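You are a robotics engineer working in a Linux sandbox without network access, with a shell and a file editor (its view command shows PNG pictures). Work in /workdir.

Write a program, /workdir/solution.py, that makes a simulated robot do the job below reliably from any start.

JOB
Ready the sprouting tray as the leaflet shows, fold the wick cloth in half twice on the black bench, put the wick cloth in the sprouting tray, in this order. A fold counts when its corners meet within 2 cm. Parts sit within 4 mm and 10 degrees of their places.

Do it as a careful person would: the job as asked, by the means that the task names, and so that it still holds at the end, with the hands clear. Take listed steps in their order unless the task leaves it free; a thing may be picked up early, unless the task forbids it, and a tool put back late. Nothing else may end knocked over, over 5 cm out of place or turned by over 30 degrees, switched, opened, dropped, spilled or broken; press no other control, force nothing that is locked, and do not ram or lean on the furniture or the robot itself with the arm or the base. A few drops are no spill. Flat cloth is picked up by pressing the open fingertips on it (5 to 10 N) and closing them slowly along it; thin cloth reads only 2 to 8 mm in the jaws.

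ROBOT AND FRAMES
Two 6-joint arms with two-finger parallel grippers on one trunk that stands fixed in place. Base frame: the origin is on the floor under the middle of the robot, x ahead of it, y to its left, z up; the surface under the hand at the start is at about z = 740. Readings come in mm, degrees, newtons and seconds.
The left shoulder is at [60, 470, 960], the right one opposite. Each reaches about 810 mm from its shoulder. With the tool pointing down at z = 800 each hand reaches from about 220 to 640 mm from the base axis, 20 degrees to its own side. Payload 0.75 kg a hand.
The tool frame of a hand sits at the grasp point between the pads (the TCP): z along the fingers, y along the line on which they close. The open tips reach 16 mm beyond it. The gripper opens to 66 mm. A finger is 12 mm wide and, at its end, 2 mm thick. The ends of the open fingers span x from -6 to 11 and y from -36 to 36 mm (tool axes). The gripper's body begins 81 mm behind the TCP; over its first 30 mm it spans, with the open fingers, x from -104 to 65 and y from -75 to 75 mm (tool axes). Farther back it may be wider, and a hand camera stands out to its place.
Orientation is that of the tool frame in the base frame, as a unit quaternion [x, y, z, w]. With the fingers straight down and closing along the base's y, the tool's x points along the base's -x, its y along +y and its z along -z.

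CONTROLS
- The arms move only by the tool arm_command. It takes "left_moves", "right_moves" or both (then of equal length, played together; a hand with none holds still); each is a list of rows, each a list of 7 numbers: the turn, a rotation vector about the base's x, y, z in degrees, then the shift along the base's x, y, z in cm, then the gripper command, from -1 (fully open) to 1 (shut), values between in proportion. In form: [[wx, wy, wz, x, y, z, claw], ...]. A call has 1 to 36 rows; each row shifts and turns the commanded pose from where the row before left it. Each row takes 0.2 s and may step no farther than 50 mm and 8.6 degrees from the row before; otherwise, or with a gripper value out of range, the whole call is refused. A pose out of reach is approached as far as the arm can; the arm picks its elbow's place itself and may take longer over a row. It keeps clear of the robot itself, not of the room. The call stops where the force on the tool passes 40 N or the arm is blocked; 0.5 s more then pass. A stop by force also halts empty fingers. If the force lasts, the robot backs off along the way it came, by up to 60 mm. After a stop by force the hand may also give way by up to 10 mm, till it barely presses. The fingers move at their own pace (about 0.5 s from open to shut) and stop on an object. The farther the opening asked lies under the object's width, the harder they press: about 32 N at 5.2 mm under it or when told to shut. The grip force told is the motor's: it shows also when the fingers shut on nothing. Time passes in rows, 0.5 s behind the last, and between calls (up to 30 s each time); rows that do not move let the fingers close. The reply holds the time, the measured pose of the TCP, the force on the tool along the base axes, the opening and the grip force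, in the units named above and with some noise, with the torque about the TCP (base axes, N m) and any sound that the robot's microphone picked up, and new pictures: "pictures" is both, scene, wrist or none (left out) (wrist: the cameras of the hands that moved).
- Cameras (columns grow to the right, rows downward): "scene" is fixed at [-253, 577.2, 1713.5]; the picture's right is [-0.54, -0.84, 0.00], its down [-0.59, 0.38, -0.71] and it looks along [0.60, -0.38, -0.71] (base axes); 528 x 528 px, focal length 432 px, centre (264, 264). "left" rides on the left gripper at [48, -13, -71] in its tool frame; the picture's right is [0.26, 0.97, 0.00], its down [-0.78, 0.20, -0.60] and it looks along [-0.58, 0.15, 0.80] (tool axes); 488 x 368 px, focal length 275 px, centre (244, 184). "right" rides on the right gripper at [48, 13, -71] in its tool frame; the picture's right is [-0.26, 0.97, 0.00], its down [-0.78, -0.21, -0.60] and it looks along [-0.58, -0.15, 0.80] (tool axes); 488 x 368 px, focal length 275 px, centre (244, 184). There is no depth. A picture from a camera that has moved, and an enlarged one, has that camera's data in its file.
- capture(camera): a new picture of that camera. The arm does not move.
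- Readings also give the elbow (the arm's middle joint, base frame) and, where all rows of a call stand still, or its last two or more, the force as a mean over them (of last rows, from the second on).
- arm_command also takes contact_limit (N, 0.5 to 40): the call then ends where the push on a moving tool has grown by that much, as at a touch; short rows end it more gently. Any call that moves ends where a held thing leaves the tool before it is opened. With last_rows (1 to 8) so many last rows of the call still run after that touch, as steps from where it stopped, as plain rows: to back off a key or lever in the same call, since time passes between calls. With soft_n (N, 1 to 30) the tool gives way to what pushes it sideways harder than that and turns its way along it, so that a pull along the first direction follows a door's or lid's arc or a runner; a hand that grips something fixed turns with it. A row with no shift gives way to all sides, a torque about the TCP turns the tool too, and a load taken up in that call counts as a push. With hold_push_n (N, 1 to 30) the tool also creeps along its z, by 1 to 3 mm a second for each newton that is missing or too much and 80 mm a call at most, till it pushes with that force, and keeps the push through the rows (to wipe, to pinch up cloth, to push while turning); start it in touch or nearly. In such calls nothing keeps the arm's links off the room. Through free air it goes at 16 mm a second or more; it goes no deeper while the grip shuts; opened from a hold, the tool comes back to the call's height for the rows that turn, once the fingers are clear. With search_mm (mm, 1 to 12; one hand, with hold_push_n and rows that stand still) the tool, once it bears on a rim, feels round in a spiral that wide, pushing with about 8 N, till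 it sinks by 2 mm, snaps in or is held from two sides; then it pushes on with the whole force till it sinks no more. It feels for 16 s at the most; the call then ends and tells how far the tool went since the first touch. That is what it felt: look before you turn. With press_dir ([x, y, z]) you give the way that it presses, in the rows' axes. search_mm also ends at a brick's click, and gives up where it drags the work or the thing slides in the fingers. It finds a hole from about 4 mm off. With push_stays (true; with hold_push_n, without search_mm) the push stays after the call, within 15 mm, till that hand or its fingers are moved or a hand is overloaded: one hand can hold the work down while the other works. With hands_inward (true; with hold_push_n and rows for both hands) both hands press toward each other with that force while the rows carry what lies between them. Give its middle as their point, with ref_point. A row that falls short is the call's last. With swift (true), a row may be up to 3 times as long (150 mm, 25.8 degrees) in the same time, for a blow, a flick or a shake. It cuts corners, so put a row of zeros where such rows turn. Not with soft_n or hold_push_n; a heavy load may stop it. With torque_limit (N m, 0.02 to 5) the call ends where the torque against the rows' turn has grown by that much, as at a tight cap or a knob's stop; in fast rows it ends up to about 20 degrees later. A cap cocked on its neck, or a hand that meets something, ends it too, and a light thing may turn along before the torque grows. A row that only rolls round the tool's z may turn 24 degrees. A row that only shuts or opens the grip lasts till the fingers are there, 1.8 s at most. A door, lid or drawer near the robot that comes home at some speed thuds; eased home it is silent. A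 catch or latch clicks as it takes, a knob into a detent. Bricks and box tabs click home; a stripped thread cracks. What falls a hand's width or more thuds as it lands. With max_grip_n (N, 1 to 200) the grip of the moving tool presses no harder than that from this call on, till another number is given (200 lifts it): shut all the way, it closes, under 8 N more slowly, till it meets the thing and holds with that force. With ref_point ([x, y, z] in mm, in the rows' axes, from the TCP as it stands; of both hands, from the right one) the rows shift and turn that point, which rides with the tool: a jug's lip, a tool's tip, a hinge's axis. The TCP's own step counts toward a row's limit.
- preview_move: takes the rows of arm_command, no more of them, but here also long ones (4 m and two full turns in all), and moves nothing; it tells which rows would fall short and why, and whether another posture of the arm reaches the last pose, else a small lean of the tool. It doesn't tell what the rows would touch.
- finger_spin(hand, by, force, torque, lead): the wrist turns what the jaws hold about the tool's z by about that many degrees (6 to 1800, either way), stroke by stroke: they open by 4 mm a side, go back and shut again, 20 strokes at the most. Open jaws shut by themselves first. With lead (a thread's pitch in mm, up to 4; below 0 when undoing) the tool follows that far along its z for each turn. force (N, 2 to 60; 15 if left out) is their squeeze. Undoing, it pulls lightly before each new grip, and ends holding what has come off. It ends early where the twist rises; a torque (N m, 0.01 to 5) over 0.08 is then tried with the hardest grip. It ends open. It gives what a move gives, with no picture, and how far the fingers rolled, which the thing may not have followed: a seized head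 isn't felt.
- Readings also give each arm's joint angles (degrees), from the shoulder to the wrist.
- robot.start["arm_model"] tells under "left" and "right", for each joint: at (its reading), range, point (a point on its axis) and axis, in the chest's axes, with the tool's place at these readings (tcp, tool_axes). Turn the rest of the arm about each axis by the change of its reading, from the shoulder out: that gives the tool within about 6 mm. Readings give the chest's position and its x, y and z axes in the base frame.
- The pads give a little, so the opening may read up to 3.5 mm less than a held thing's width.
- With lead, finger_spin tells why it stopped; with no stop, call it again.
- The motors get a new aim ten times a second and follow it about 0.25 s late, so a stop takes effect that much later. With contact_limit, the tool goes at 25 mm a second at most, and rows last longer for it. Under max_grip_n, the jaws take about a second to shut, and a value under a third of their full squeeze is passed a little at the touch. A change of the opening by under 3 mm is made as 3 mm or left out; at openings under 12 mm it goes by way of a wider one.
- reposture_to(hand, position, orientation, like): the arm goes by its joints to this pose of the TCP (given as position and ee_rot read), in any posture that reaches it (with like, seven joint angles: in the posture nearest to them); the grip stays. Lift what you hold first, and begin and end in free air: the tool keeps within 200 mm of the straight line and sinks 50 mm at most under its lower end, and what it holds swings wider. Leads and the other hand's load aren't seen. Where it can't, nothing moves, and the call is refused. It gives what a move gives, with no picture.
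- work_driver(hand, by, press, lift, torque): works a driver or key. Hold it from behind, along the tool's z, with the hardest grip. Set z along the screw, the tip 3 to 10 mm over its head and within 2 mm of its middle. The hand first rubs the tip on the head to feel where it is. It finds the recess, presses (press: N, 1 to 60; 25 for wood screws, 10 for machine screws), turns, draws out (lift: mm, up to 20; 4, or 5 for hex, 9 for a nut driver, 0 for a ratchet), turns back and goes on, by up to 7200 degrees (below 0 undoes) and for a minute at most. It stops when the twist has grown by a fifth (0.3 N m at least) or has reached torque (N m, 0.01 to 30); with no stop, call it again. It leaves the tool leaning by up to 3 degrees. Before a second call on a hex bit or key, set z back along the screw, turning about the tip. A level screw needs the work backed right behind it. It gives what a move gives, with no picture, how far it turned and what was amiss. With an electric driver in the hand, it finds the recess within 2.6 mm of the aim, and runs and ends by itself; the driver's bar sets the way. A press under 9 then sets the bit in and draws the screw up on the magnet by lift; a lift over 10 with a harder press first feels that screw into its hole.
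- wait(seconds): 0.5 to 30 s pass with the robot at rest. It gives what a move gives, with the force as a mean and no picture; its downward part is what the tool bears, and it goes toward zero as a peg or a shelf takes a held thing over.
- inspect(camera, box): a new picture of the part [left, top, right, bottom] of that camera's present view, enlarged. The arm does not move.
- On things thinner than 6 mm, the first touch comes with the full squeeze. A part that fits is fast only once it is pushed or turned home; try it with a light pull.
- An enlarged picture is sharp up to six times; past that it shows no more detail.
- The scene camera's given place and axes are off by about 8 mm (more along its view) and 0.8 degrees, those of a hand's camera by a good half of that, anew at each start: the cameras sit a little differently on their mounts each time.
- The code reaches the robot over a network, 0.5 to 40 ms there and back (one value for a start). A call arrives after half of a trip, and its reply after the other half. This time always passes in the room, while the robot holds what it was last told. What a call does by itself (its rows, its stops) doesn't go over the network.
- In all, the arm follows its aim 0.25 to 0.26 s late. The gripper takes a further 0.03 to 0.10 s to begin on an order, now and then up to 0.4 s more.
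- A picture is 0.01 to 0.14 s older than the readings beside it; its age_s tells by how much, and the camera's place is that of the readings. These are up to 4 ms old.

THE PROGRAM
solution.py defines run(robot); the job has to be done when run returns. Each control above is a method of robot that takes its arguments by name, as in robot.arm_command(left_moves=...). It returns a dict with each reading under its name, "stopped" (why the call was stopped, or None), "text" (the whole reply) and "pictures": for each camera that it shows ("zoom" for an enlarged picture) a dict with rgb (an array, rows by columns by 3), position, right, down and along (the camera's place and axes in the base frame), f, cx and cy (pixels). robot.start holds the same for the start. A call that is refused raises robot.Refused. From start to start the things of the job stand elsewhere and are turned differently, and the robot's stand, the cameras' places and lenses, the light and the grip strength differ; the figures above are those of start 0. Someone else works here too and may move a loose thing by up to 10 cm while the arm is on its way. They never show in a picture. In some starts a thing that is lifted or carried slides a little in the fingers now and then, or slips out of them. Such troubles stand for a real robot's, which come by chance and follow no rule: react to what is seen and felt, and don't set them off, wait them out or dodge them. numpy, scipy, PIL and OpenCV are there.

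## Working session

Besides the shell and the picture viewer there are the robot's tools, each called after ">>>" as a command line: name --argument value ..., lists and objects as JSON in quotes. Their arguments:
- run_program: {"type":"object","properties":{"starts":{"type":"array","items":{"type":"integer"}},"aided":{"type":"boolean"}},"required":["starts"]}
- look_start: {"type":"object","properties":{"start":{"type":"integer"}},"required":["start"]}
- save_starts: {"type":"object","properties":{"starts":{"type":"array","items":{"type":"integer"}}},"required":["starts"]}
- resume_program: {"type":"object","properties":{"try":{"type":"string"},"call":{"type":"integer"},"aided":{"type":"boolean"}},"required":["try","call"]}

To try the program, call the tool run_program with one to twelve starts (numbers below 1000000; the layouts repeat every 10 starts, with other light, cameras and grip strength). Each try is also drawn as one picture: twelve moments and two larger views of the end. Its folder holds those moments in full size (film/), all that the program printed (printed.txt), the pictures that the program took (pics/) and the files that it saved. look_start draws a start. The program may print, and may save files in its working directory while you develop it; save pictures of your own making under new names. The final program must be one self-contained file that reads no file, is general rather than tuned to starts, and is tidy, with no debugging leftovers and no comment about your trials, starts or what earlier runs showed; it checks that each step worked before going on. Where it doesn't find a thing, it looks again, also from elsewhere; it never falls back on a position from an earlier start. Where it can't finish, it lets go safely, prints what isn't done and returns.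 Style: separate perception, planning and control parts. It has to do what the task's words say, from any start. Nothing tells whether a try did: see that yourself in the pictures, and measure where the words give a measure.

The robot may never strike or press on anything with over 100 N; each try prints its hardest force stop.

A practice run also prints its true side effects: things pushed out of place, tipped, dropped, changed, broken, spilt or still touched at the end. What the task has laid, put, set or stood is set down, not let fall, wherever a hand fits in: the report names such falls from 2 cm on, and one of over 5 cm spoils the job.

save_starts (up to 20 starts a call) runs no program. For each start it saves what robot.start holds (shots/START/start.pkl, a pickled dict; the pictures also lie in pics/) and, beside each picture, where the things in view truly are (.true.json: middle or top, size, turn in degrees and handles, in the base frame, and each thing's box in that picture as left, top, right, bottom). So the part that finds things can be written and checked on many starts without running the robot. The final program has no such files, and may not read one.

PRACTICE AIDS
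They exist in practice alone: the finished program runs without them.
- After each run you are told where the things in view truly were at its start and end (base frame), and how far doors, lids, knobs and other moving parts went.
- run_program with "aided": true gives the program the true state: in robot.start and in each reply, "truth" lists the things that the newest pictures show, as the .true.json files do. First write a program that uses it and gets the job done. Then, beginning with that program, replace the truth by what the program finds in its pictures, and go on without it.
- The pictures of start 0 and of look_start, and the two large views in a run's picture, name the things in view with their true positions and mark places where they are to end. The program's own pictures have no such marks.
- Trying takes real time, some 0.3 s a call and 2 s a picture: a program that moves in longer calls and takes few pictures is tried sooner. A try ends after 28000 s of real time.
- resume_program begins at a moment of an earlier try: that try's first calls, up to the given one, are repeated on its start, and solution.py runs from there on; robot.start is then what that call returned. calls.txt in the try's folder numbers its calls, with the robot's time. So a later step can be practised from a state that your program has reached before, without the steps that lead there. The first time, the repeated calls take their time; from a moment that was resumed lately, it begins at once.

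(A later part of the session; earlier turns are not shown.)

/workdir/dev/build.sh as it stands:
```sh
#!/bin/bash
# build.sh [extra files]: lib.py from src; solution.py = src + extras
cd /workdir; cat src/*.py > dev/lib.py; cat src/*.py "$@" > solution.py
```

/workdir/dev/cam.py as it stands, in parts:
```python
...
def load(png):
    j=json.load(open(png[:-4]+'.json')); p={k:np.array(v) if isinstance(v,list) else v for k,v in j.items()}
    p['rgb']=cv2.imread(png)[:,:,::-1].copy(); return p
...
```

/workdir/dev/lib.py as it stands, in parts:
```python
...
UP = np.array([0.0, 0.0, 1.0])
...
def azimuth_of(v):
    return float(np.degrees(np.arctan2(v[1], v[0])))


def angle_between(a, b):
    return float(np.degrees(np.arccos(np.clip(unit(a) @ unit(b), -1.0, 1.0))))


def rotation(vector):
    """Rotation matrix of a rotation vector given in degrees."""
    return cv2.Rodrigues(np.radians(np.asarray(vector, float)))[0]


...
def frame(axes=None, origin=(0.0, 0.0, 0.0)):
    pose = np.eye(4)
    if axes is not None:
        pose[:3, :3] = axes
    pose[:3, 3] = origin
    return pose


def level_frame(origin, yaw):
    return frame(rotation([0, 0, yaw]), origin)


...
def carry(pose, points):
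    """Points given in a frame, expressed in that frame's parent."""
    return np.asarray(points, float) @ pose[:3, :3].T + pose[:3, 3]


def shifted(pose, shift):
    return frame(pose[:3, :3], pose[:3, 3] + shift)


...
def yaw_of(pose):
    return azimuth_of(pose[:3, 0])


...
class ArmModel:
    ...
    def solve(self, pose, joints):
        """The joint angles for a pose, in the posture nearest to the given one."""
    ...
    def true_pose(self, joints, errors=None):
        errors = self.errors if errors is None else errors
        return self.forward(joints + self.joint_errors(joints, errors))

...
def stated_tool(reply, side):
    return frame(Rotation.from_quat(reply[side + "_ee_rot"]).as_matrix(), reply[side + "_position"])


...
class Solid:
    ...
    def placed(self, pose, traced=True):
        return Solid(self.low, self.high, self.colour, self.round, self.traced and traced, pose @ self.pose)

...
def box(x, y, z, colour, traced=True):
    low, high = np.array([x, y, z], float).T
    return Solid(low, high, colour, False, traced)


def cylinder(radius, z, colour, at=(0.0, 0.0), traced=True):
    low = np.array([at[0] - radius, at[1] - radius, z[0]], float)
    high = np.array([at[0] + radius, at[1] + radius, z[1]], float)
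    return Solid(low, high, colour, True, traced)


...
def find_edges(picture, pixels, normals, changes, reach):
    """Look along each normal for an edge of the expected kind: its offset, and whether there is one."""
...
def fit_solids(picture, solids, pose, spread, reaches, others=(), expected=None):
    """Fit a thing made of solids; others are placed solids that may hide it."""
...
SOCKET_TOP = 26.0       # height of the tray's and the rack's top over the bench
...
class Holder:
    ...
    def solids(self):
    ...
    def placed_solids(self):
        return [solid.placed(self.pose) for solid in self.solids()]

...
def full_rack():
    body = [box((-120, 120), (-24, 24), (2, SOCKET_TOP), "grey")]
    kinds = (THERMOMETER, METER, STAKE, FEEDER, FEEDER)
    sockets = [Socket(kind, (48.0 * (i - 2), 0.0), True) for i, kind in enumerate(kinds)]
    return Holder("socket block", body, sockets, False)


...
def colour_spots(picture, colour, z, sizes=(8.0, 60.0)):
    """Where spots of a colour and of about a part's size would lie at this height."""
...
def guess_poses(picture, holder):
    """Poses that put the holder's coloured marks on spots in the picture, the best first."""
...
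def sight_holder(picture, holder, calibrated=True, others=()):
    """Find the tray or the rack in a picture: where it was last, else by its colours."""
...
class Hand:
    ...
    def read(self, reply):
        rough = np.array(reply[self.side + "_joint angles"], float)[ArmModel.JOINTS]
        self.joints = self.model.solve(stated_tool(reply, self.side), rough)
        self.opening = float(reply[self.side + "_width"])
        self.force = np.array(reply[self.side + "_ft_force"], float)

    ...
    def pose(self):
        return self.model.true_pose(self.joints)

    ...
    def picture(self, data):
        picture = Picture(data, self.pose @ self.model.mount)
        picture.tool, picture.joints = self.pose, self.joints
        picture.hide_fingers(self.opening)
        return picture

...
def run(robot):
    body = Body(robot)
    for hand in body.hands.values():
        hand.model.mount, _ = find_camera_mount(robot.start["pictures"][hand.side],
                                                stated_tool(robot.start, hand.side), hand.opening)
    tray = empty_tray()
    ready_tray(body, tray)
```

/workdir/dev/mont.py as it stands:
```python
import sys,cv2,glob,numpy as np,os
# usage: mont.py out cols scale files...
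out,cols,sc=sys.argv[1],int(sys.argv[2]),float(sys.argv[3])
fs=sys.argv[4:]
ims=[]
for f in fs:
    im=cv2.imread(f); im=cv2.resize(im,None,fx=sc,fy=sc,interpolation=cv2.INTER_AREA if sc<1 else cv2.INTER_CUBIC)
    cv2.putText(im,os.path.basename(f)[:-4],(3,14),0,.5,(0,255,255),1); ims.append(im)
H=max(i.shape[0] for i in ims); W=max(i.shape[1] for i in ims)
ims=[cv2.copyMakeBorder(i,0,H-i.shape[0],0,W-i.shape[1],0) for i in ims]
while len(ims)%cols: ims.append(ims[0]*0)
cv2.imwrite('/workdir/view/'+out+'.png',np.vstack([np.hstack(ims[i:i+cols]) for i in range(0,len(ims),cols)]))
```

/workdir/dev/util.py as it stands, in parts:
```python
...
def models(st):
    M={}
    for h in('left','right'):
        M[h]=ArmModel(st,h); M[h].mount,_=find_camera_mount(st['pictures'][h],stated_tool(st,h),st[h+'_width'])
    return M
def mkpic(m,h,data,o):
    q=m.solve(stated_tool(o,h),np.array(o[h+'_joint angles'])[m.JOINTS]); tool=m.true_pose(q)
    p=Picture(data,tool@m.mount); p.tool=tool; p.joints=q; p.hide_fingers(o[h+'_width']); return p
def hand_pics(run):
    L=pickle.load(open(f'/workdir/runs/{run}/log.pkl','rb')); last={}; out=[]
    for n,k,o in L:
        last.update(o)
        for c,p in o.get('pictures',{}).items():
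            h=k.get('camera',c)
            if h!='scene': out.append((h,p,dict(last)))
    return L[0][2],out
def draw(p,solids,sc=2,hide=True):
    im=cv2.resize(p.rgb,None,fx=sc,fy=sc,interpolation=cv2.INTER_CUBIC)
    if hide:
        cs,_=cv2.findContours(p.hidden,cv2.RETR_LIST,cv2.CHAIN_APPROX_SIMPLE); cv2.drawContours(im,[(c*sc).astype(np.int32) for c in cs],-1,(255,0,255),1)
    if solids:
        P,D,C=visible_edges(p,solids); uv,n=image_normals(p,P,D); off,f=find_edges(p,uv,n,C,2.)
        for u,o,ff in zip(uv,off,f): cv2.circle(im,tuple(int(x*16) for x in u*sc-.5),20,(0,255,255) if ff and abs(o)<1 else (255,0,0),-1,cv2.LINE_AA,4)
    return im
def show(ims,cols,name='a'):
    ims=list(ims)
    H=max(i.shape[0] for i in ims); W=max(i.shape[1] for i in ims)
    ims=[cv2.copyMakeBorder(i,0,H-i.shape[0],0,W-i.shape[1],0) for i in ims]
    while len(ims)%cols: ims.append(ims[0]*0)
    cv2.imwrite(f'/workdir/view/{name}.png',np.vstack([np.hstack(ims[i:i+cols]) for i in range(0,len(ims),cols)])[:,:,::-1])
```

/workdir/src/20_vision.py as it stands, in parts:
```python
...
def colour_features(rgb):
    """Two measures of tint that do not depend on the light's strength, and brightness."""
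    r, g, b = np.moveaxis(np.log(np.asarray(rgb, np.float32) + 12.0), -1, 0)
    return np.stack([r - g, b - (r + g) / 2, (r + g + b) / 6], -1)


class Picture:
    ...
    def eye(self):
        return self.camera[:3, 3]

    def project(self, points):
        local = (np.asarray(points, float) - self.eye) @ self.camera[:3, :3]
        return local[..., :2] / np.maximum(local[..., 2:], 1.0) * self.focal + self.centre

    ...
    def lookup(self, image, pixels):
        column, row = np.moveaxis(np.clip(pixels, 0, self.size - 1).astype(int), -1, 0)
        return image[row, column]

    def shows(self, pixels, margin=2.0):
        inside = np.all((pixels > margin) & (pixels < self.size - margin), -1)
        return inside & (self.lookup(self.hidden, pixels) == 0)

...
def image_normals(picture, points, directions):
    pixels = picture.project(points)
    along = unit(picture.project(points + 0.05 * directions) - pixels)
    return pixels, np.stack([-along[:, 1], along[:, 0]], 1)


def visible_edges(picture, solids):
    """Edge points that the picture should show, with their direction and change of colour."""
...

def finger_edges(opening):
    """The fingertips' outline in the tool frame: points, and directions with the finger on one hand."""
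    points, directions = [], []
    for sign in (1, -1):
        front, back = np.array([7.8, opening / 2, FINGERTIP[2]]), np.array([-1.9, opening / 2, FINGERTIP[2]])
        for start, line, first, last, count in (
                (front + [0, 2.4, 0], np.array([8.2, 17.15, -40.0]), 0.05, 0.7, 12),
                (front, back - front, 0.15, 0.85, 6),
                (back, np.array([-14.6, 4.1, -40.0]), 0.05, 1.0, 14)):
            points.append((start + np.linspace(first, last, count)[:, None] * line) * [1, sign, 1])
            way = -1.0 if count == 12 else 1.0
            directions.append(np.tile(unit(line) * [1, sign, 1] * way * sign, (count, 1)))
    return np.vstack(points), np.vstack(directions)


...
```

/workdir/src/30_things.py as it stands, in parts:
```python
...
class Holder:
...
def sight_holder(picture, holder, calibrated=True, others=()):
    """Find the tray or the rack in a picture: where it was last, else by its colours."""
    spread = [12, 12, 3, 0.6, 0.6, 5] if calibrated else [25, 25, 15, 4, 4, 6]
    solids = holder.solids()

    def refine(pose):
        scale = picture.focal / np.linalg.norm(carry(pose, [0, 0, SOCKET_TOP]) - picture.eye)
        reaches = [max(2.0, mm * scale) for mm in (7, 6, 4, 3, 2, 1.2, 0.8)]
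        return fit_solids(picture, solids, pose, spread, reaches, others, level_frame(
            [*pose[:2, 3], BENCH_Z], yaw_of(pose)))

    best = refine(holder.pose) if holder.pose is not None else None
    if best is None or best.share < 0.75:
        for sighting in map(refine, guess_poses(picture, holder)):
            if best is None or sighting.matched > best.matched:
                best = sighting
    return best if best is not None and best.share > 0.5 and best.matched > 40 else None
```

View /workdir/view/a.png

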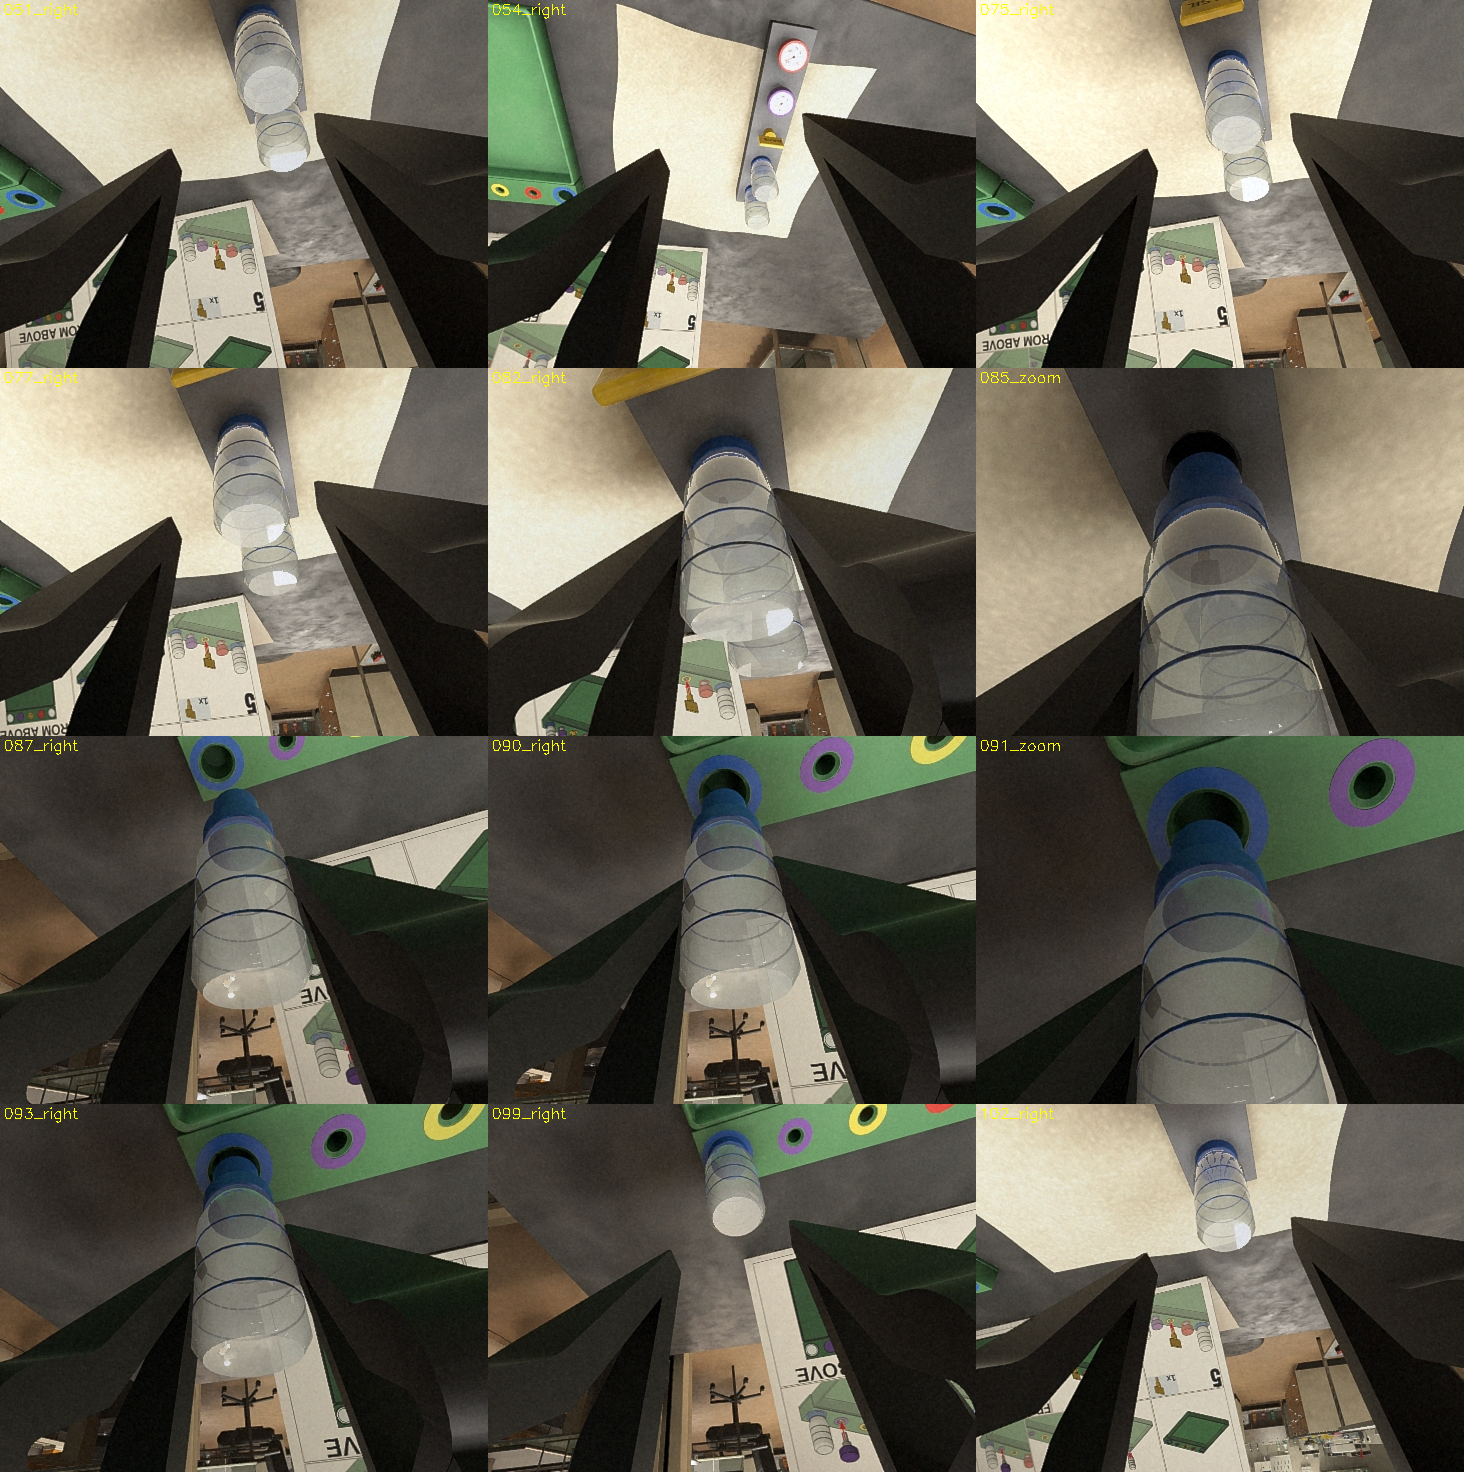

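```bash
cd /workdir && ls runs/004_start0/pics | grep -v json | tr '\n' ' '; P=runs/010_start0/pics && python3 dev/mont.py a 3 1 $P/009_left.png $P/013_left.png $P/016_left.png $P/020_left.png $P/023_left.png $P/028_left.png $P/030_left.png $P/038_left.png $P/046_left.png
```

```text
000_left.png 000_right.png 000_scene.png 001_right.png 002_right.png 003_right.png 005_right.png 006_right.png 007_right.png 009_right.png 010_right.png 011_right.png 012_right.png 014_right.png 015_right.png 016_right.png 017_right.png 019_right.png 020_right.png 021_right.png 022_right.png 024_right.png 025_right.png 026_right.png 027_right.png 030_right.png 031_zoom.png 032_right.png 033_zoom.png 034_right.png 035_zoom.png 038_left.png 039_left.png 040_left.png 042_left.png 043_left.png 044_left.png 045_left.png 047_left.png 048_left.png 049_left.png 052_left.png 053_zoom.png 054_left.png 055_zoom.png 056_left.png 057_zoom.png 
```

View /workdir/view/a.png

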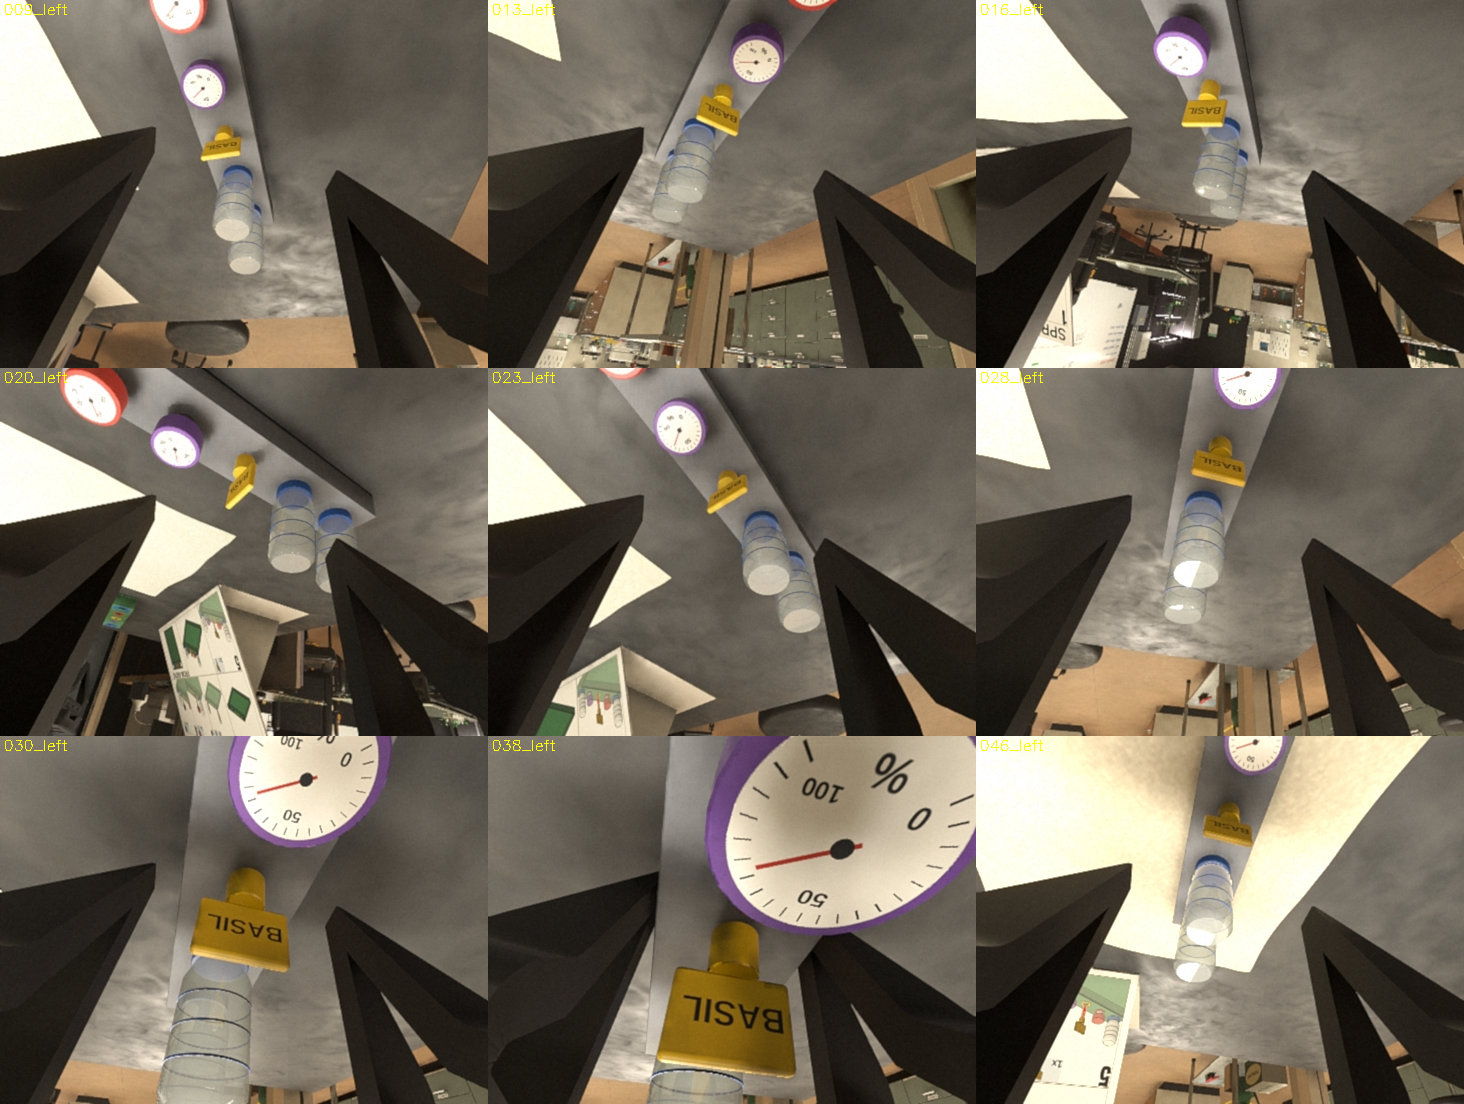

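```bash
cd /workdir/dev && cat > a7.py <<'E'
from util import *
L=pickle.load(open('/workdir/runs/010_start0/log.pkl','rb'))
for i,(n,k,o) in enumerate(L):
    ts=[t for t in o.get('truth',[]) if t['name'] in('drip feeder',)]
    if ts and o.get('pictures') and (i>28): print(i,n,[(t['centre'],t['yaw'],t['tilt']) for t in ts])
E
python3 a7.py | cut -c1-150 | head -40
```

```text
32 capture [([655.0, 224.0, 809.0], -88.0, 1), ([607.0, 223.0, 810.0], -88.0, 1)]
34 capture [([526.0, -1.0, 823.0], -85.0, 2), ([478.0, -5.0, 821.0], -85.0, 2)]
39 capture [([520.0, 1.0, 790.0], -84.0, 0), ([472.0, -4.0, 790.0], -84.0, 0)]
43 capture [([520.0, 1.0, 790.0], -84.0, 0), ([472.0, -4.0, 790.0], -84.0, 0)]
45 capture [([520.0, 1.0, 790.0], -84.0, 0), ([472.0, -4.0, 790.0], -84.0, 0)]
47 capture [([520.0, 1.0, 790.0], -84.0, 0), ([472.0, -4.0, 790.0], -84.0, 0)]
49 capture [([520.0, 1.0, 790.0], -84.0, 0), ([472.0, -4.0, 790.0], -84.0, 0)]
51 capture [([520.0, 1.0, 790.0], -84.0, 0), ([472.0, -4.0, 790.0], -84.0, 0)]
53 capture [([520.0, 1.0, 790.0], -84.0, 0), ([472.0, -4.0, 790.0], -84.0, 0)]
55 capture [([520.0, 1.0, 790.0], -84.0, 0), ([472.0, -4.0, 790.0], -84.0, 0)]
57 capture [([520.0, 1.0, 790.0], -84.0, 0), ([472.0, -4.0, 790.0], -84.0, 0)]
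59 capture [([520.0, 1.0, 790.0], -84.0, 0), ([472.0, -4.0, 790.0], -84.0, 0)]
61 capture [([520.0, 1.0, 790.0], -84.0, 0), ([472.0, -4.0, 790.0], -84.0, 0)]
63 capture [([520.0, 1.0, 790.0], -84.0, 0), ([472.0, -4.0, 790.0], -84.0, 0)]
65 capture [([520.0, 1.0, 790.0], -84.0, 0), ([472.0, -4.0, 790.0], -84.0, 0)]
69 capture [([520.0, 1.0, 789.0], -84.0, 0), ([473.0, -3.0, 789.0], -84.0, 0)]
71 inspect [([520.0, 0.0, 789.0], -85.0, 0), ([473.0, -3.0, 816.0], -84.0, 1)]
73 capture [([520.0, 0.0, 789.0], -85.0, 0), ([608.0, -448.0, 886.0], -75.0, 2)]
75 capture [([520.0, 0.0, 789.0], -85.0, 0), ([620.0, -455.0, 817.0], -74.0, 0)]
76 inspect [([520.0, 0.0, 789.0], -85.0, 0), ([620.0, -455.0, 817.0], -74.0, 0)]
78 capture [([520.0, 0.0, 789.0], -85.0, 0), ([618.0, -454.0, 812.0], -75.0, 0)]
83 capture [([520.0, 0.0, 789.0], -85.0, 0), ([619.0, -453.0, 789.0], -75.0, 0)]
86 capture [([520.0, 0.0, 789.0], -85.0, 0), ([619.0, -453.0, 789.0], -75.0, 0)]
88 capture [([520.0, 0.0, 789.0], -85.0, 0), ([619.0, -453.0, 789.0], -75.0, 0)]
90 capture [([520.0, 0.0, 789.0], -85.0, 0), ([619.0, -453.0, 789.0], -75.0, 0)]
92 capture [([520.0, 0.0, 789.0], -85.0, 0), ([619.0, -453.0, 789.0], -75.0, 0)]
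94 capture [([520.0, 0.0, 789.0], -85.0, 0), ([619.0, -453.0, 789.0], -75.0, 0)]
96 capture [([520.0, 0.0, 789.0], -85.0, 0), ([619.0, -453.0, 789.0], -75.0, 0)]
98 capture [([520.0, 0.0, 789.0], -85.0, 0), ([619.0, -453.0, 789.0], -75.0, 0)]
100 capture [([520.0, 0.0, 789.0], -85.0, 0), ([619.0, -453.0, 789.0], -75.0, 0)]
```

```bash
cd /workdir/dev && cat > a7.py <<'E'
from util import *
L=pickle.load(open('/workdir/runs/010_start0/log.pkl','rb'))
st=L[0][2]; M=models(st); m=M['right']; m.errors=np.array([ 0. ,  0.1, -0.4 , 1.7,  3.9,  0.6,  0.2,  0.1])
for i,(n,k,o) in enumerate(L):
    if i in (42,44,62,64,68,70,72,74,80):
        q=m.solve(stated_tool(o,'right'),np.array(o['right_joint angles'])[m.JOINTS]); T=m.true_pose(q)
        print(i,n,T[:3,3],azimuth_of(T[:3,1])-90,angle_between(T[:3,2],-UP),q, azimuth_of(stated_tool(o,'right')[:3,1])-90)
st,P=hand_pics('010_start0')
rack=full_rack(); rack.pose=level_frame([424,-9,740],5.)
ims=[]
for h,d,o in P:
    if h=='right' and o['time_s']>46 and o['time_s']<83:
        p=mkpic(m,h,d,o); s=sight_holder(p,rack)
        print(o['time_s'], None if s is None else (s.pose[:3,3],yaw_of(s.pose),s.matched,s.share))
        if s: rack.pose=s.pose
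        ims.append(draw(p,rack.placed_solids(),1))
show(ims[:6]+ims[-3:],3)
E
python3 a7.py
```

```text
42 arm_command [443.25 -12.8  891.  ] 5.480692021418733 16.106766574154133 [ 54.09  47.25  49.59 -14.47  69.17  50.56] 7.193618609830935
44 arm_command [ 314.33  -77.35 1017.77] 29.76563374480976 0.7879080929627691 [56.85 21.33 68.62 -1.19 85.63 26.43] 30.445500625497203
62 arm_command [423.32  -5.03 885.17] 7.81585640640445 15.329842093921025 [ 56.01  46.42  52.13 -14.23  68.35  50.28] 9.52453410858378
64 arm_command [439.51  -1.13 852.64] 5.89707527668746 16.69257121991206 [ 55.23  50.87  50.23 -15.5   64.9   52.49] 7.783755667641003
68 arm_command [454.88   1.57 806.03] 5.837155547756026 16.766758474094917 [ 53.92  56.57  48.27 -15.04  60.13  52.21] 7.853834296414973
70 arm_command [455.35   1.46 832.31] 5.6982137778425965 16.061170990550988 [ 53.78  55.48  45.13 -14.23  64.93  50.93] 7.537231602536991
72 arm_command [ 595.76 -442.64  903.64] 7.050697673504416 16.589502205865497 [ 1.34 28.8  80.34  3.46 51.11 -8.33] 8.002310908158378
74 arm_command [ 607.07 -448.19  835.06] 7.442355953106826 16.45278929698758 [ 1.57 36.1  81.67  0.99 42.12 -8.07] 8.642388628105621
80 arm_command [ 605.64 -447.17  806.47] 7.190978174501765 16.94687523202415 [ 1.54 38.47 83.61  1.82 37.38 -8.5 ] 8.484947232774672
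54.1 None
56.5 None
60.0 NoneTraceback (most recent call last):
  File "/workdir/dev/a7.py", line 16, in <module>
    ims.append(draw(p,rack.placed_solids(),1))
               ~~~~^^^^^^^^^^^^^^^^^^^^^^^^^^
  File "/workdir/dev/util.py", line 24, in draw
    P,D,C=visible_edges(p,solids); uv,n=image_normals(p,P,D); off,f=find_edges(p,uv,n,C,2.)
                                                                    ~~~~~~~~~~^^^^^^^^^^^^^
  File "/workdir/dev/lib.py", line 412, in find_edges
    profiles = picture.sample(pixels[:, None] + offsets[None, :, None] * normals[:, None])
  File "/workdir/dev/lib.py", line 267, in sample
    return cv2.remap(self.colours, grid[..., 0], grid[..., 1], cv2.INTER_LINEAR,
           ~~~~~~~~~^^^^^^^^^^^^^^^^^^^^^^^^^^^^^^^^^^^^^^^^^^^^^^^^^^^^^^^^^^^^
                     borderMode=cv2.BORDER_REPLICATE)
                     ^^^^^^^^^^^^^^^^^^^^^^^^^^^^^^^^
cv2.error: OpenCV(4.12.0) /io/opencv/modules/imgproc/src/imgwarp.cpp:1703: error: (-215:Assertion failed) !_map1.empty() in function 'remap'
```

View /workdir/view/a.png

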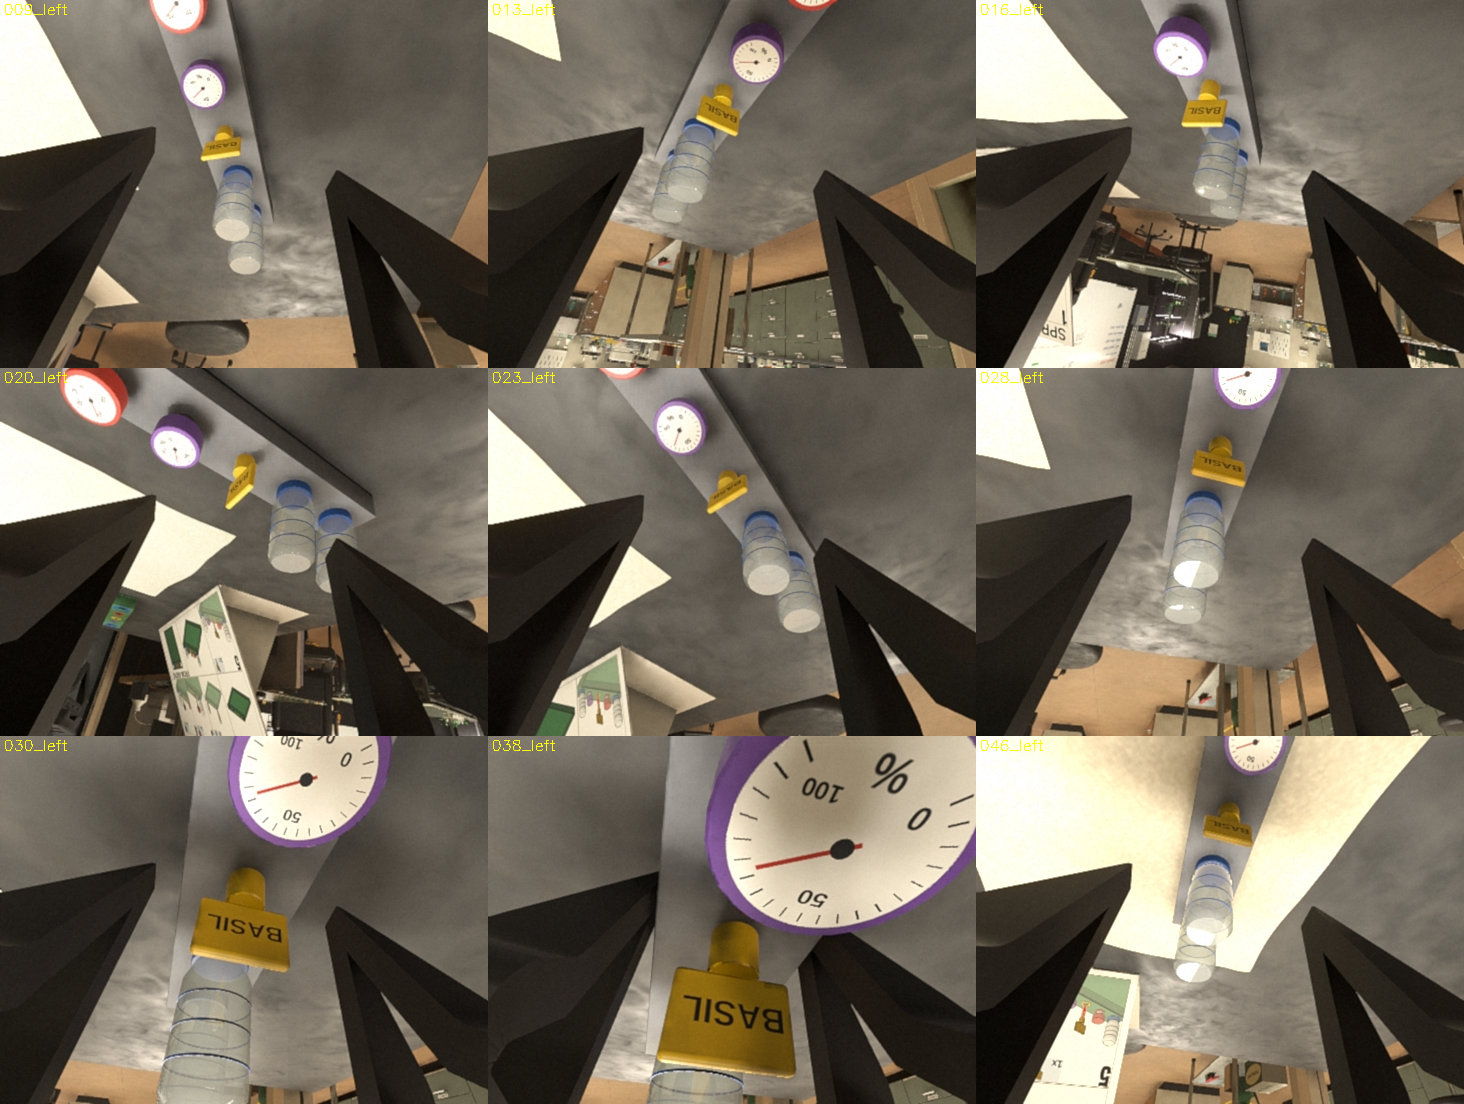

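```bash
cd /workdir/dev && cat > a7.py <<'E'
from util import *
st,P=hand_pics('010_start0')
M=models(st); m=M['right']; m.errors=np.array([ 0. ,  0.1, -0.4 , 1.7,  3.9,  0.6,  0.2,  0.1])
rack=full_rack(); rack.pose=level_frame([424,-9,740],5.)
ims=[]
for h,d,o in P:
    if h=='right' and o['time_s']>55 and o['time_s']<75:
        p=mkpic(m,h,d,o)
        g=guess_poses(p,rack)
        print(o['time_s'],[(x[:3,3],round(yaw_of(x))) for x in g],{c:len(colour_spots(p,c,780)) for c in('red','purple','yellow','blue')})
        if g:
            pose=g[0]; scale = p.focal / np.linalg.norm(carry(pose, [0, 0, SOCKET_TOP]) - p.eye)
            reaches = [max(2.0, mm * scale) for mm in (7, 6, 4, 3, 2, 1.2, 0.8)]
            s=fit_solids(p,rack.solids(),pose,[12, 12, 3, 0.6, 0.6, 5],reaches); print(s.pose[:3,3],s.matched,s.share)
            ims.append(draw(p,[x.placed(s.pose) for x in rack.solids()],2))
show(ims[:2],2)
E
python3 a7.py
```

```text
56.5 [(array([398.76,  -8.09, 740.  ]), 8), (array([375.66, -11.33, 740.  ]), 8)] {'red': 3, 'purple': 1, 'yellow': 2, 'blue': 1}
[398.49  -7.73 740.37] 98 0.3072100313479624
60.0 [] {'red': 2, 'purple': 2, 'yellow': 2, 'blue': 1}
61.8 [] {'red': 6, 'purple': 2, 'yellow': 3, 'blue': 1}
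64.4 [] {'red': 0, 'purple': 0, 'yellow': 0, 'blue': 0}
66.4 [] {'red': 3, 'purple': 2, 'yellow': 2, 'blue': 1}
68.3 [] {'red': 4, 'purple': 2, 'yellow': 5, 'blue': 1}
70.4 [(array([403.66,  -3.23, 740.  ]), 12), (array([394.39,   2.89, 740.  ]), 18)] {'red': 2, 'purple': 2, 'yellow': 4, 'blue': 1}
[407.37  -2.28 739.8 ] 134 0.7613636363636364
73.1 [] {'red': 1, 'purple': 0, 'yellow': 3, 'blue': 2}
```

View /workdir/view/a.png

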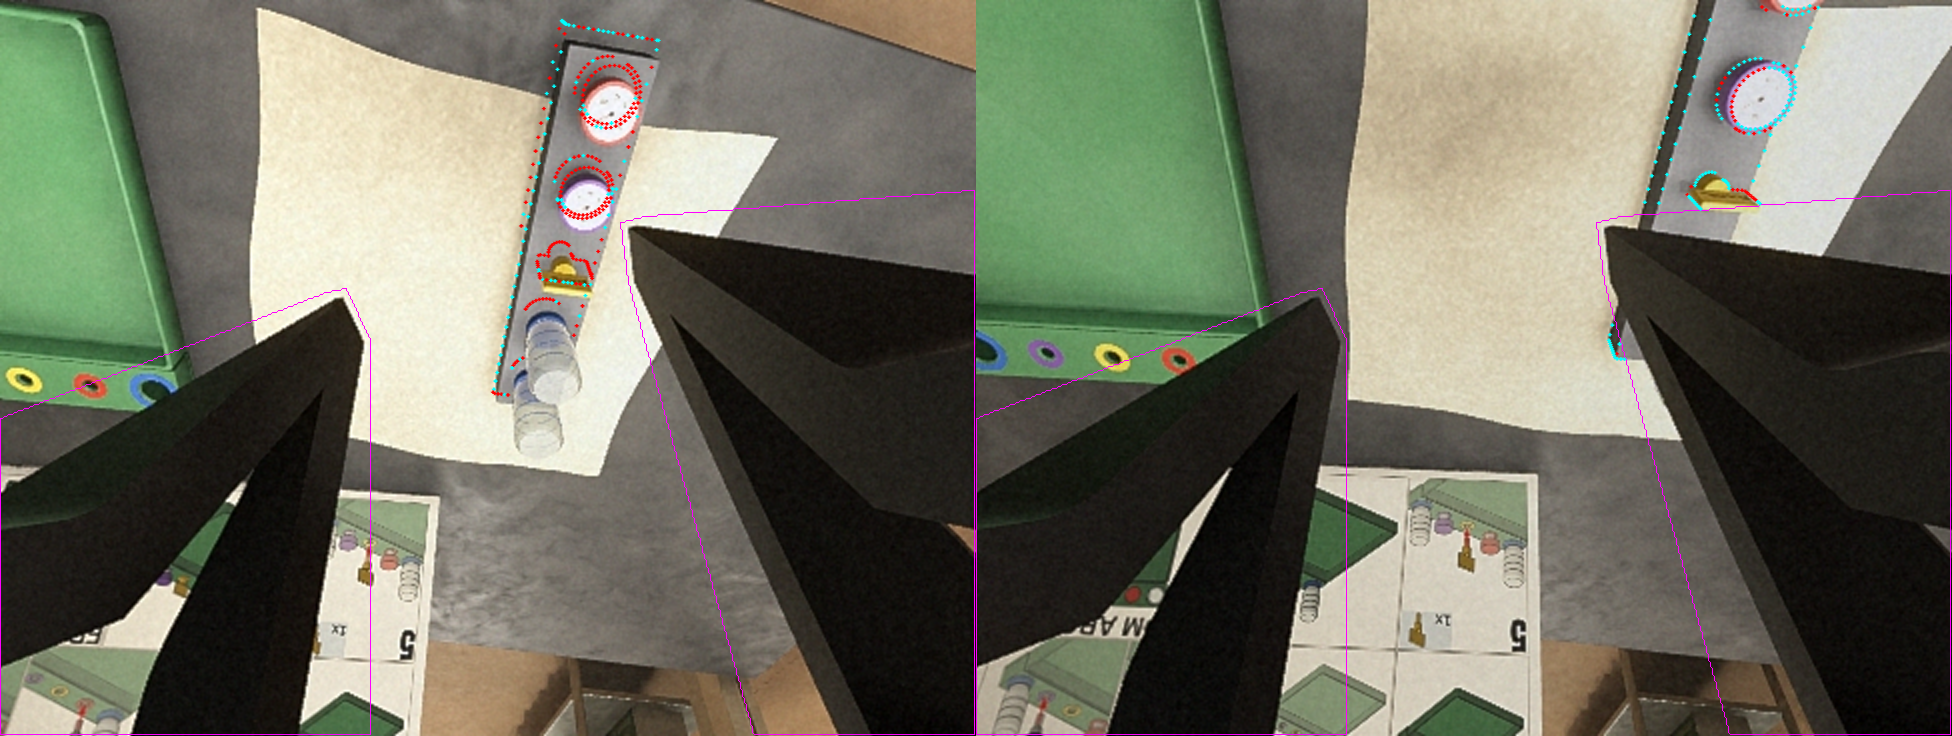

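```bash
cd /workdir && python3 - <<'E'
import re
s=open('src/20_vision.py').read()
s=s.replace('''def finger_edges(opening):''','''def sweep(picture, solids, pose, others=(), extent=26.0, turn=9.0):
    """The level pose near the given one at which the solids' edges agree best with the picture."""
    placed = [solid.placed(pose) for solid in solids] + [solid.placed(np.eye(4), False) for solid in others]
    points, directions, changes = (data[::2] for data in visible_edges(picture, placed))
    if len(points) < 10:
        return pose
    blur = max(1.2, 1.3 * picture.focal / np.linalg.norm(points - picture.eye, axis=1).mean())
    smooth = cv2.GaussianBlur(colour_features(picture.rgb), (0, 0), blur)
    down, across = (slope * blur * (picture.hidden == 0)[..., None] for slope in np.gradient(smooth, axis=(0, 1)))
    _, normals = image_normals(picture, points, directions)
    steps = np.arange(-extent, extent + 0.1, 2.0)
    shifts = np.stack(np.meshgrid(steps, steps, [0.0]), -1).reshape(-1, 3)
    middle, trials = points.mean(0), []
    for yaw in np.arange(-turn, turn + 0.1, 1.5):
        turned = frame(rotation([0, 0, yaw]), middle) @ frame(None, -middle)
        pixels = picture.project(carry(turned, points) + shifts[:, None])
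        slopes = picture.lookup(across, pixels) * normals[:, :1] + picture.lookup(down, pixels) * normals[:, 1:]
        scores = np.where(changes.any(1), np.tanh((slopes * changes).sum(-1) / 0.07),
                          0.6 * np.tanh(np.abs(slopes[..., 2]) / 0.05))
        scores = (scores * picture.shows(pixels)).sum(1)
        trials.append((scores.max(), shifted(turned @ pose, shifts[scores.argmax()])))
    return max(trials, key=lambda trial: trial[0])[1]


def finger_edges(opening):''')
open('src/20_vision.py','w').write(s)
s=open('src/30_things.py').read()
old=s[s.index('    best = refine(holder.pose) if'):]
new='''    def starts():
        if holder.pose is not None:
            yield holder.pose
            yield sweep(picture, solids, holder.pose, others)
        for pose in guess_poses(picture, holder):
            yield sweep(picture, solids, pose, others)

    best = None
    for sighting in map(refine, starts()):
        if best is None or sighting.matched > best.matched:
            best = sighting
        if best.share > 0.8 and best.matched > 60:
            break
    return best if best is not None and best.share > 0.55 and best.matched > 40 else None


'''
s=s.replace(old,new)
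open('src/30_things.py','w').write(s)
E
dev/build.sh; cd dev; cat > a7.py <<'E'
from util import *
st,P=hand_pics('010_start0')
M=models(st); m=M['right']; m.errors=np.array([ 0. ,  0.1, -0.4 , 1.7,  3.9,  0.6,  0.2,  0.1])
rack=full_rack()
ims=[]
for h,d,o in P:
    if h=='right' and o['time_s']>50 and o['time_s']<84:
        p=mkpic(m,h,d,o)
        rack.pose=level_frame([424,-9,740],5.)
        t=time.time(); s=sight_holder(p,rack)
        print(o['time_s'], None if s is None else (s.pose[:3,3],round(yaw_of(s.pose),1),s.matched,round(s.share,2)),round(time.time()-t,2))
E
python3 a7.py
```

```text
54.1 None 0.69
56.5 (array([406.63,  -3.36, 740.81]), 6.5, 242, 0.74) 2.85
60.0 None 0.1
61.8 None 0.4
64.4 None 0.09
66.4 None 0.1
68.3 None 0.47
70.4 (array([407.39,  -2.25, 739.72]), 6.5, 134, 0.76) 1.96
73.1 None 0.59
75.5 (array([404.53,  -2.76, 740.32]), 6.8, 246, 0.74) 3.07
78.3 (array([408.46,  -3.38, 739.63]), 6.1, 52, 0.91) 0.66
79.6 None 0.67
```

```bash
cd /workdir/dev && cat > dims.py <<'E'
from util import *
import lib
D=dict(hl=120,hw=24,zb=2,pitch=48,dr=15,dz=32,fr=13,nr=6,cr=7,cz=32,pt=2,pw=15,capr=14,capz=27,br=16,dtop=46,stop=56)
def solids(D):
    S=[box((-D['hl'],D['hl']),(-D['hw'],D['hw']),(D['zb'],26),'grey')]
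    def at(i): return frame(None,[D['pitch']*(i-2),0,6])
    for i,c in((0,'red'),(1,'purple')):
        S+=[x.placed(at(i)) for x in(cylinder(D['nr'],(20,D['dz']),'grey'),cylinder(D['dr'],(D['dz'],D['dtop']),c),cylinder(D['fr'],(D['dtop'],D['dtop']+.1),'white'))]
    S+=[x.placed(at(2)) for x in(cylinder(D['cr'],(20,D['cz']),'yellow'),box((-D['pt'],D['pt']),(-D['pw'],D['pw']),(D['cz'],D['stop']),'yellow'))]
    for i in(3,4):
        S+=[x.placed(at(i)) for x in(cylinder(D['capr'],(20,D['capz']),'blue'),cylinder(D['br'],(D['capz'],86),None))]
    return S
pics=[]
for run in('010_start0','004_start0','009_start21'):
    st,P=hand_pics(run); M=models(st)
    rack=full_rack()
    for h,d,o in P:
        if (h=='left' and o['time_s']<33) or (run[:3]=='004' and h=='left') or (run[:3]=='010' and h=='right' and 56<o['time_s']<80):
            if h=='right':
                M[h].errors=np.array([ 0. ,  0.1, -0.4 , 1.7,  3.9,  0.6,  0.2,  0.1]); rack.pose=level_frame([407,-3,740],6.5)
            elif run[:3]!='009': M[h].errors=np.array([ 0.,  -0.,  -0.3,  1.9, -1.2,  0.5, -0.4,  0.8])
            p=mkpic(M[h],h,d,o); s=sight_holder(p,rack,False)
            if s: rack.pose=s.pose; pics.append([p,s.pose]); print(run,h,o['time_s'],p.focal,s.matched,round(s.share,2))
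pickle.dump(pics,open('/tmp/rackpics.pkl','wb'))
E
python3 dims.py; cat > dims2.py <<'E'
exec(open('dims.py').read().split('pics=[]')[0])
pics=pickle.load(open('/tmp/rackpics.pkl','rb'))
def cost(D):
    c=0;n=0
    for p,pose in pics:
        P,Dr,C=visible_edges(p,[s.placed(pose) for s in solids(D)])
        uv,nr=image_normals(p,P,Dr); sc=p.focal/np.linalg.norm(P-p.eye,axis=1)
        off,f=find_edges(p,uv,nr,C,max(2.,1.5*sc.mean()))
        c+=(f*np.exp(-.5*(off/np.maximum(.6,.35*sc))**2)).sum()-.25*len(P); n+=len(P)
    return c
for it in range(3):
    for k in D:
        if k in('br','dtop','stop','pw') : continue
        steps=[-3,-2,-1,-.5,0,.5,1,2,3] if it==0 else [-1,-.5,-.25,0,.25,.5,1]
        sc=[cost({**D,k:D[k]+s}) for s in steps]
        D[k]+=steps[int(np.argmax(sc))]
    print(D,cost(D),flush=True)
    for q in pics:
        p=q[0]; sc=p.focal/np.linalg.norm(q[1][:3,3]-p.eye)
        q[1]=fit_solids(p,solids(D),q[1],[25,25,15,4,4,6],[max(2,sc*m) for m in(1.5,1,.7)]).pose
pickle.dump((D,pics),open('/tmp/rackdims.pkl','wb'))
E
timeout 550 python3 dims2.py
```

```text
010_start0 left 3.6 274.8 261 0.77
010_start0 left 5.9 274.8 192 0.72
010_start0 left 10.2 274.8 196 0.81
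010_start0 left 13.3 274.8 166 0.81
010_start0 left 16.2 274.8 171 0.81
010_start0 left 19.7 274.8 222 0.73
010_start0 left 22.6 274.8 166 0.79
010_start0 left 27.5 274.8 126 0.89
010_start0 left 29.0 274.8 98 0.76
010_start0 right 56.5 274.8 244 0.75
010_start0 right 70.4 274.8 137 0.77
010_start0 right 75.5 274.8 245 0.74
010_start0 right 78.3 274.8 52 0.91
004_start0 left 46.6 274.8 214 0.78
004_start0 left 47.7 274.8 192 0.7
004_start0 left 48.9 274.8 225 0.75
004_start0 left 50.6 274.8 272 0.84
004_start0 left 51.6 274.8 146 0.82
004_start0 left 52.9 274.8 204 0.69
004_start0 left 55.1 274.8 67 0.81
004_start0 left 56.2 274.8 194 0.84
004_start0 left 58.4 274.8 171 0.84
004_start0 left 59.3 274.8 235 0.8
004_start0 left 62.0 274.8 240 0.74
004_start0 left 62.0 587.9 244 0.78
004_start0 left 63.2 274.8 186 0.72
004_start0 left 63.2 587.9 191 0.75
004_start0 left 64.3 274.8 59 0.91
004_start0 left 64.3 587.9 60 0.97
{'hl': 120, 'hw': 24, 'zb': 1.5, 'pitch': 48, 'dr': 15, 'dz': 34, 'fr': 13, 'nr': 3, 'cr': 7, 'cz': 35, 'pt': 1.5, 'pw': 15, 'capr': 14, 'capz': 30, 'br': 16, 'dtop': 46, 'stop': 56} 3215.7660158920075
{'hl': 120, 'hw': 24, 'zb': 1.0, 'pitch': 48, 'dr': 15, 'dz': 34, 'fr': 13, 'nr': 2, 'cr': 6.75, 'cz': 34.5, 'pt': 1.25, 'pw': 15, 'capr': 14, 'capz': 31, 'br': 16, 'dtop': 46, 'stop': 56} 3400.0122477594327
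{'hl': 120, 'hw': 24, 'zb': 1.0, 'pitch': 48, 'dr': 15, 'dz': 33.75, 'fr': 13, 'nr': 1, 'cr': 6.75, 'cz': 33.5, 'pt': 1.25, 'pw': 15, 'capr': 14, 'capz': 32, 'br': 16, 'dtop': 46, 'stop': 56} 3481.37344824777
```

```bash
cd /workdir/dev && cat > dims3.py <<'E'
exec(open('dims.py').read().split('pics=[]')[0])
D,pics=pickle.load(open('/tmp/rackdims.pkl','rb'))
D.update(nr=6,dz=34,cr=7,cz=34,pt=1.5)
ims=[]
for i in(5,8,24,26):
    p,pose=pics[i]; ims.append(draw(p,[s.placed(pose) for s in solids(D)],2,False))
show(ims,2)
E
python3 dims3.py; cd ..; ls runs/004_start0/pics/03*zoom.png runs/00*/pics/*zoom.png | head -30
```

```text
runs/002_start1/pics/002_zoom.png
runs/002_start1/pics/003_zoom.png
runs/002_start1/pics/004_zoom.png
runs/002_start5/pics/002_zoom.png
runs/002_start5/pics/003_zoom.png
runs/003_start1/pics/009_zoom.png
runs/003_start1/pics/010_zoom.png
runs/003_start1/pics/011_zoom.png
runs/003_start1/pics/012_zoom.png
runs/004_start0/pics/031_zoom.png
runs/004_start0/pics/031_zoom.png
runs/004_start0/pics/033_zoom.png
runs/004_start0/pics/033_zoom.png
runs/004_start0/pics/035_zoom.png
runs/004_start0/pics/035_zoom.png
runs/004_start0/pics/053_zoom.png
runs/004_start0/pics/055_zoom.png
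runs/004_start0/pics/057_zoom.png
runs/006_start0/pics/010_zoom.png
runs/006_start0/pics/012_zoom.png
runs/006_start0/pics/014_zoom.png
runs/006_start0/pics/017_zoom.png
runs/006_start0/pics/019_zoom.png
runs/006_start0/pics/024_zoom.png
runs/009_start0/pics/007_zoom.png
runs/009_start0/pics/016_zoom.png
runs/009_start21/pics/007_zoom.png
runs/009_start21/pics/016_zoom.png
```

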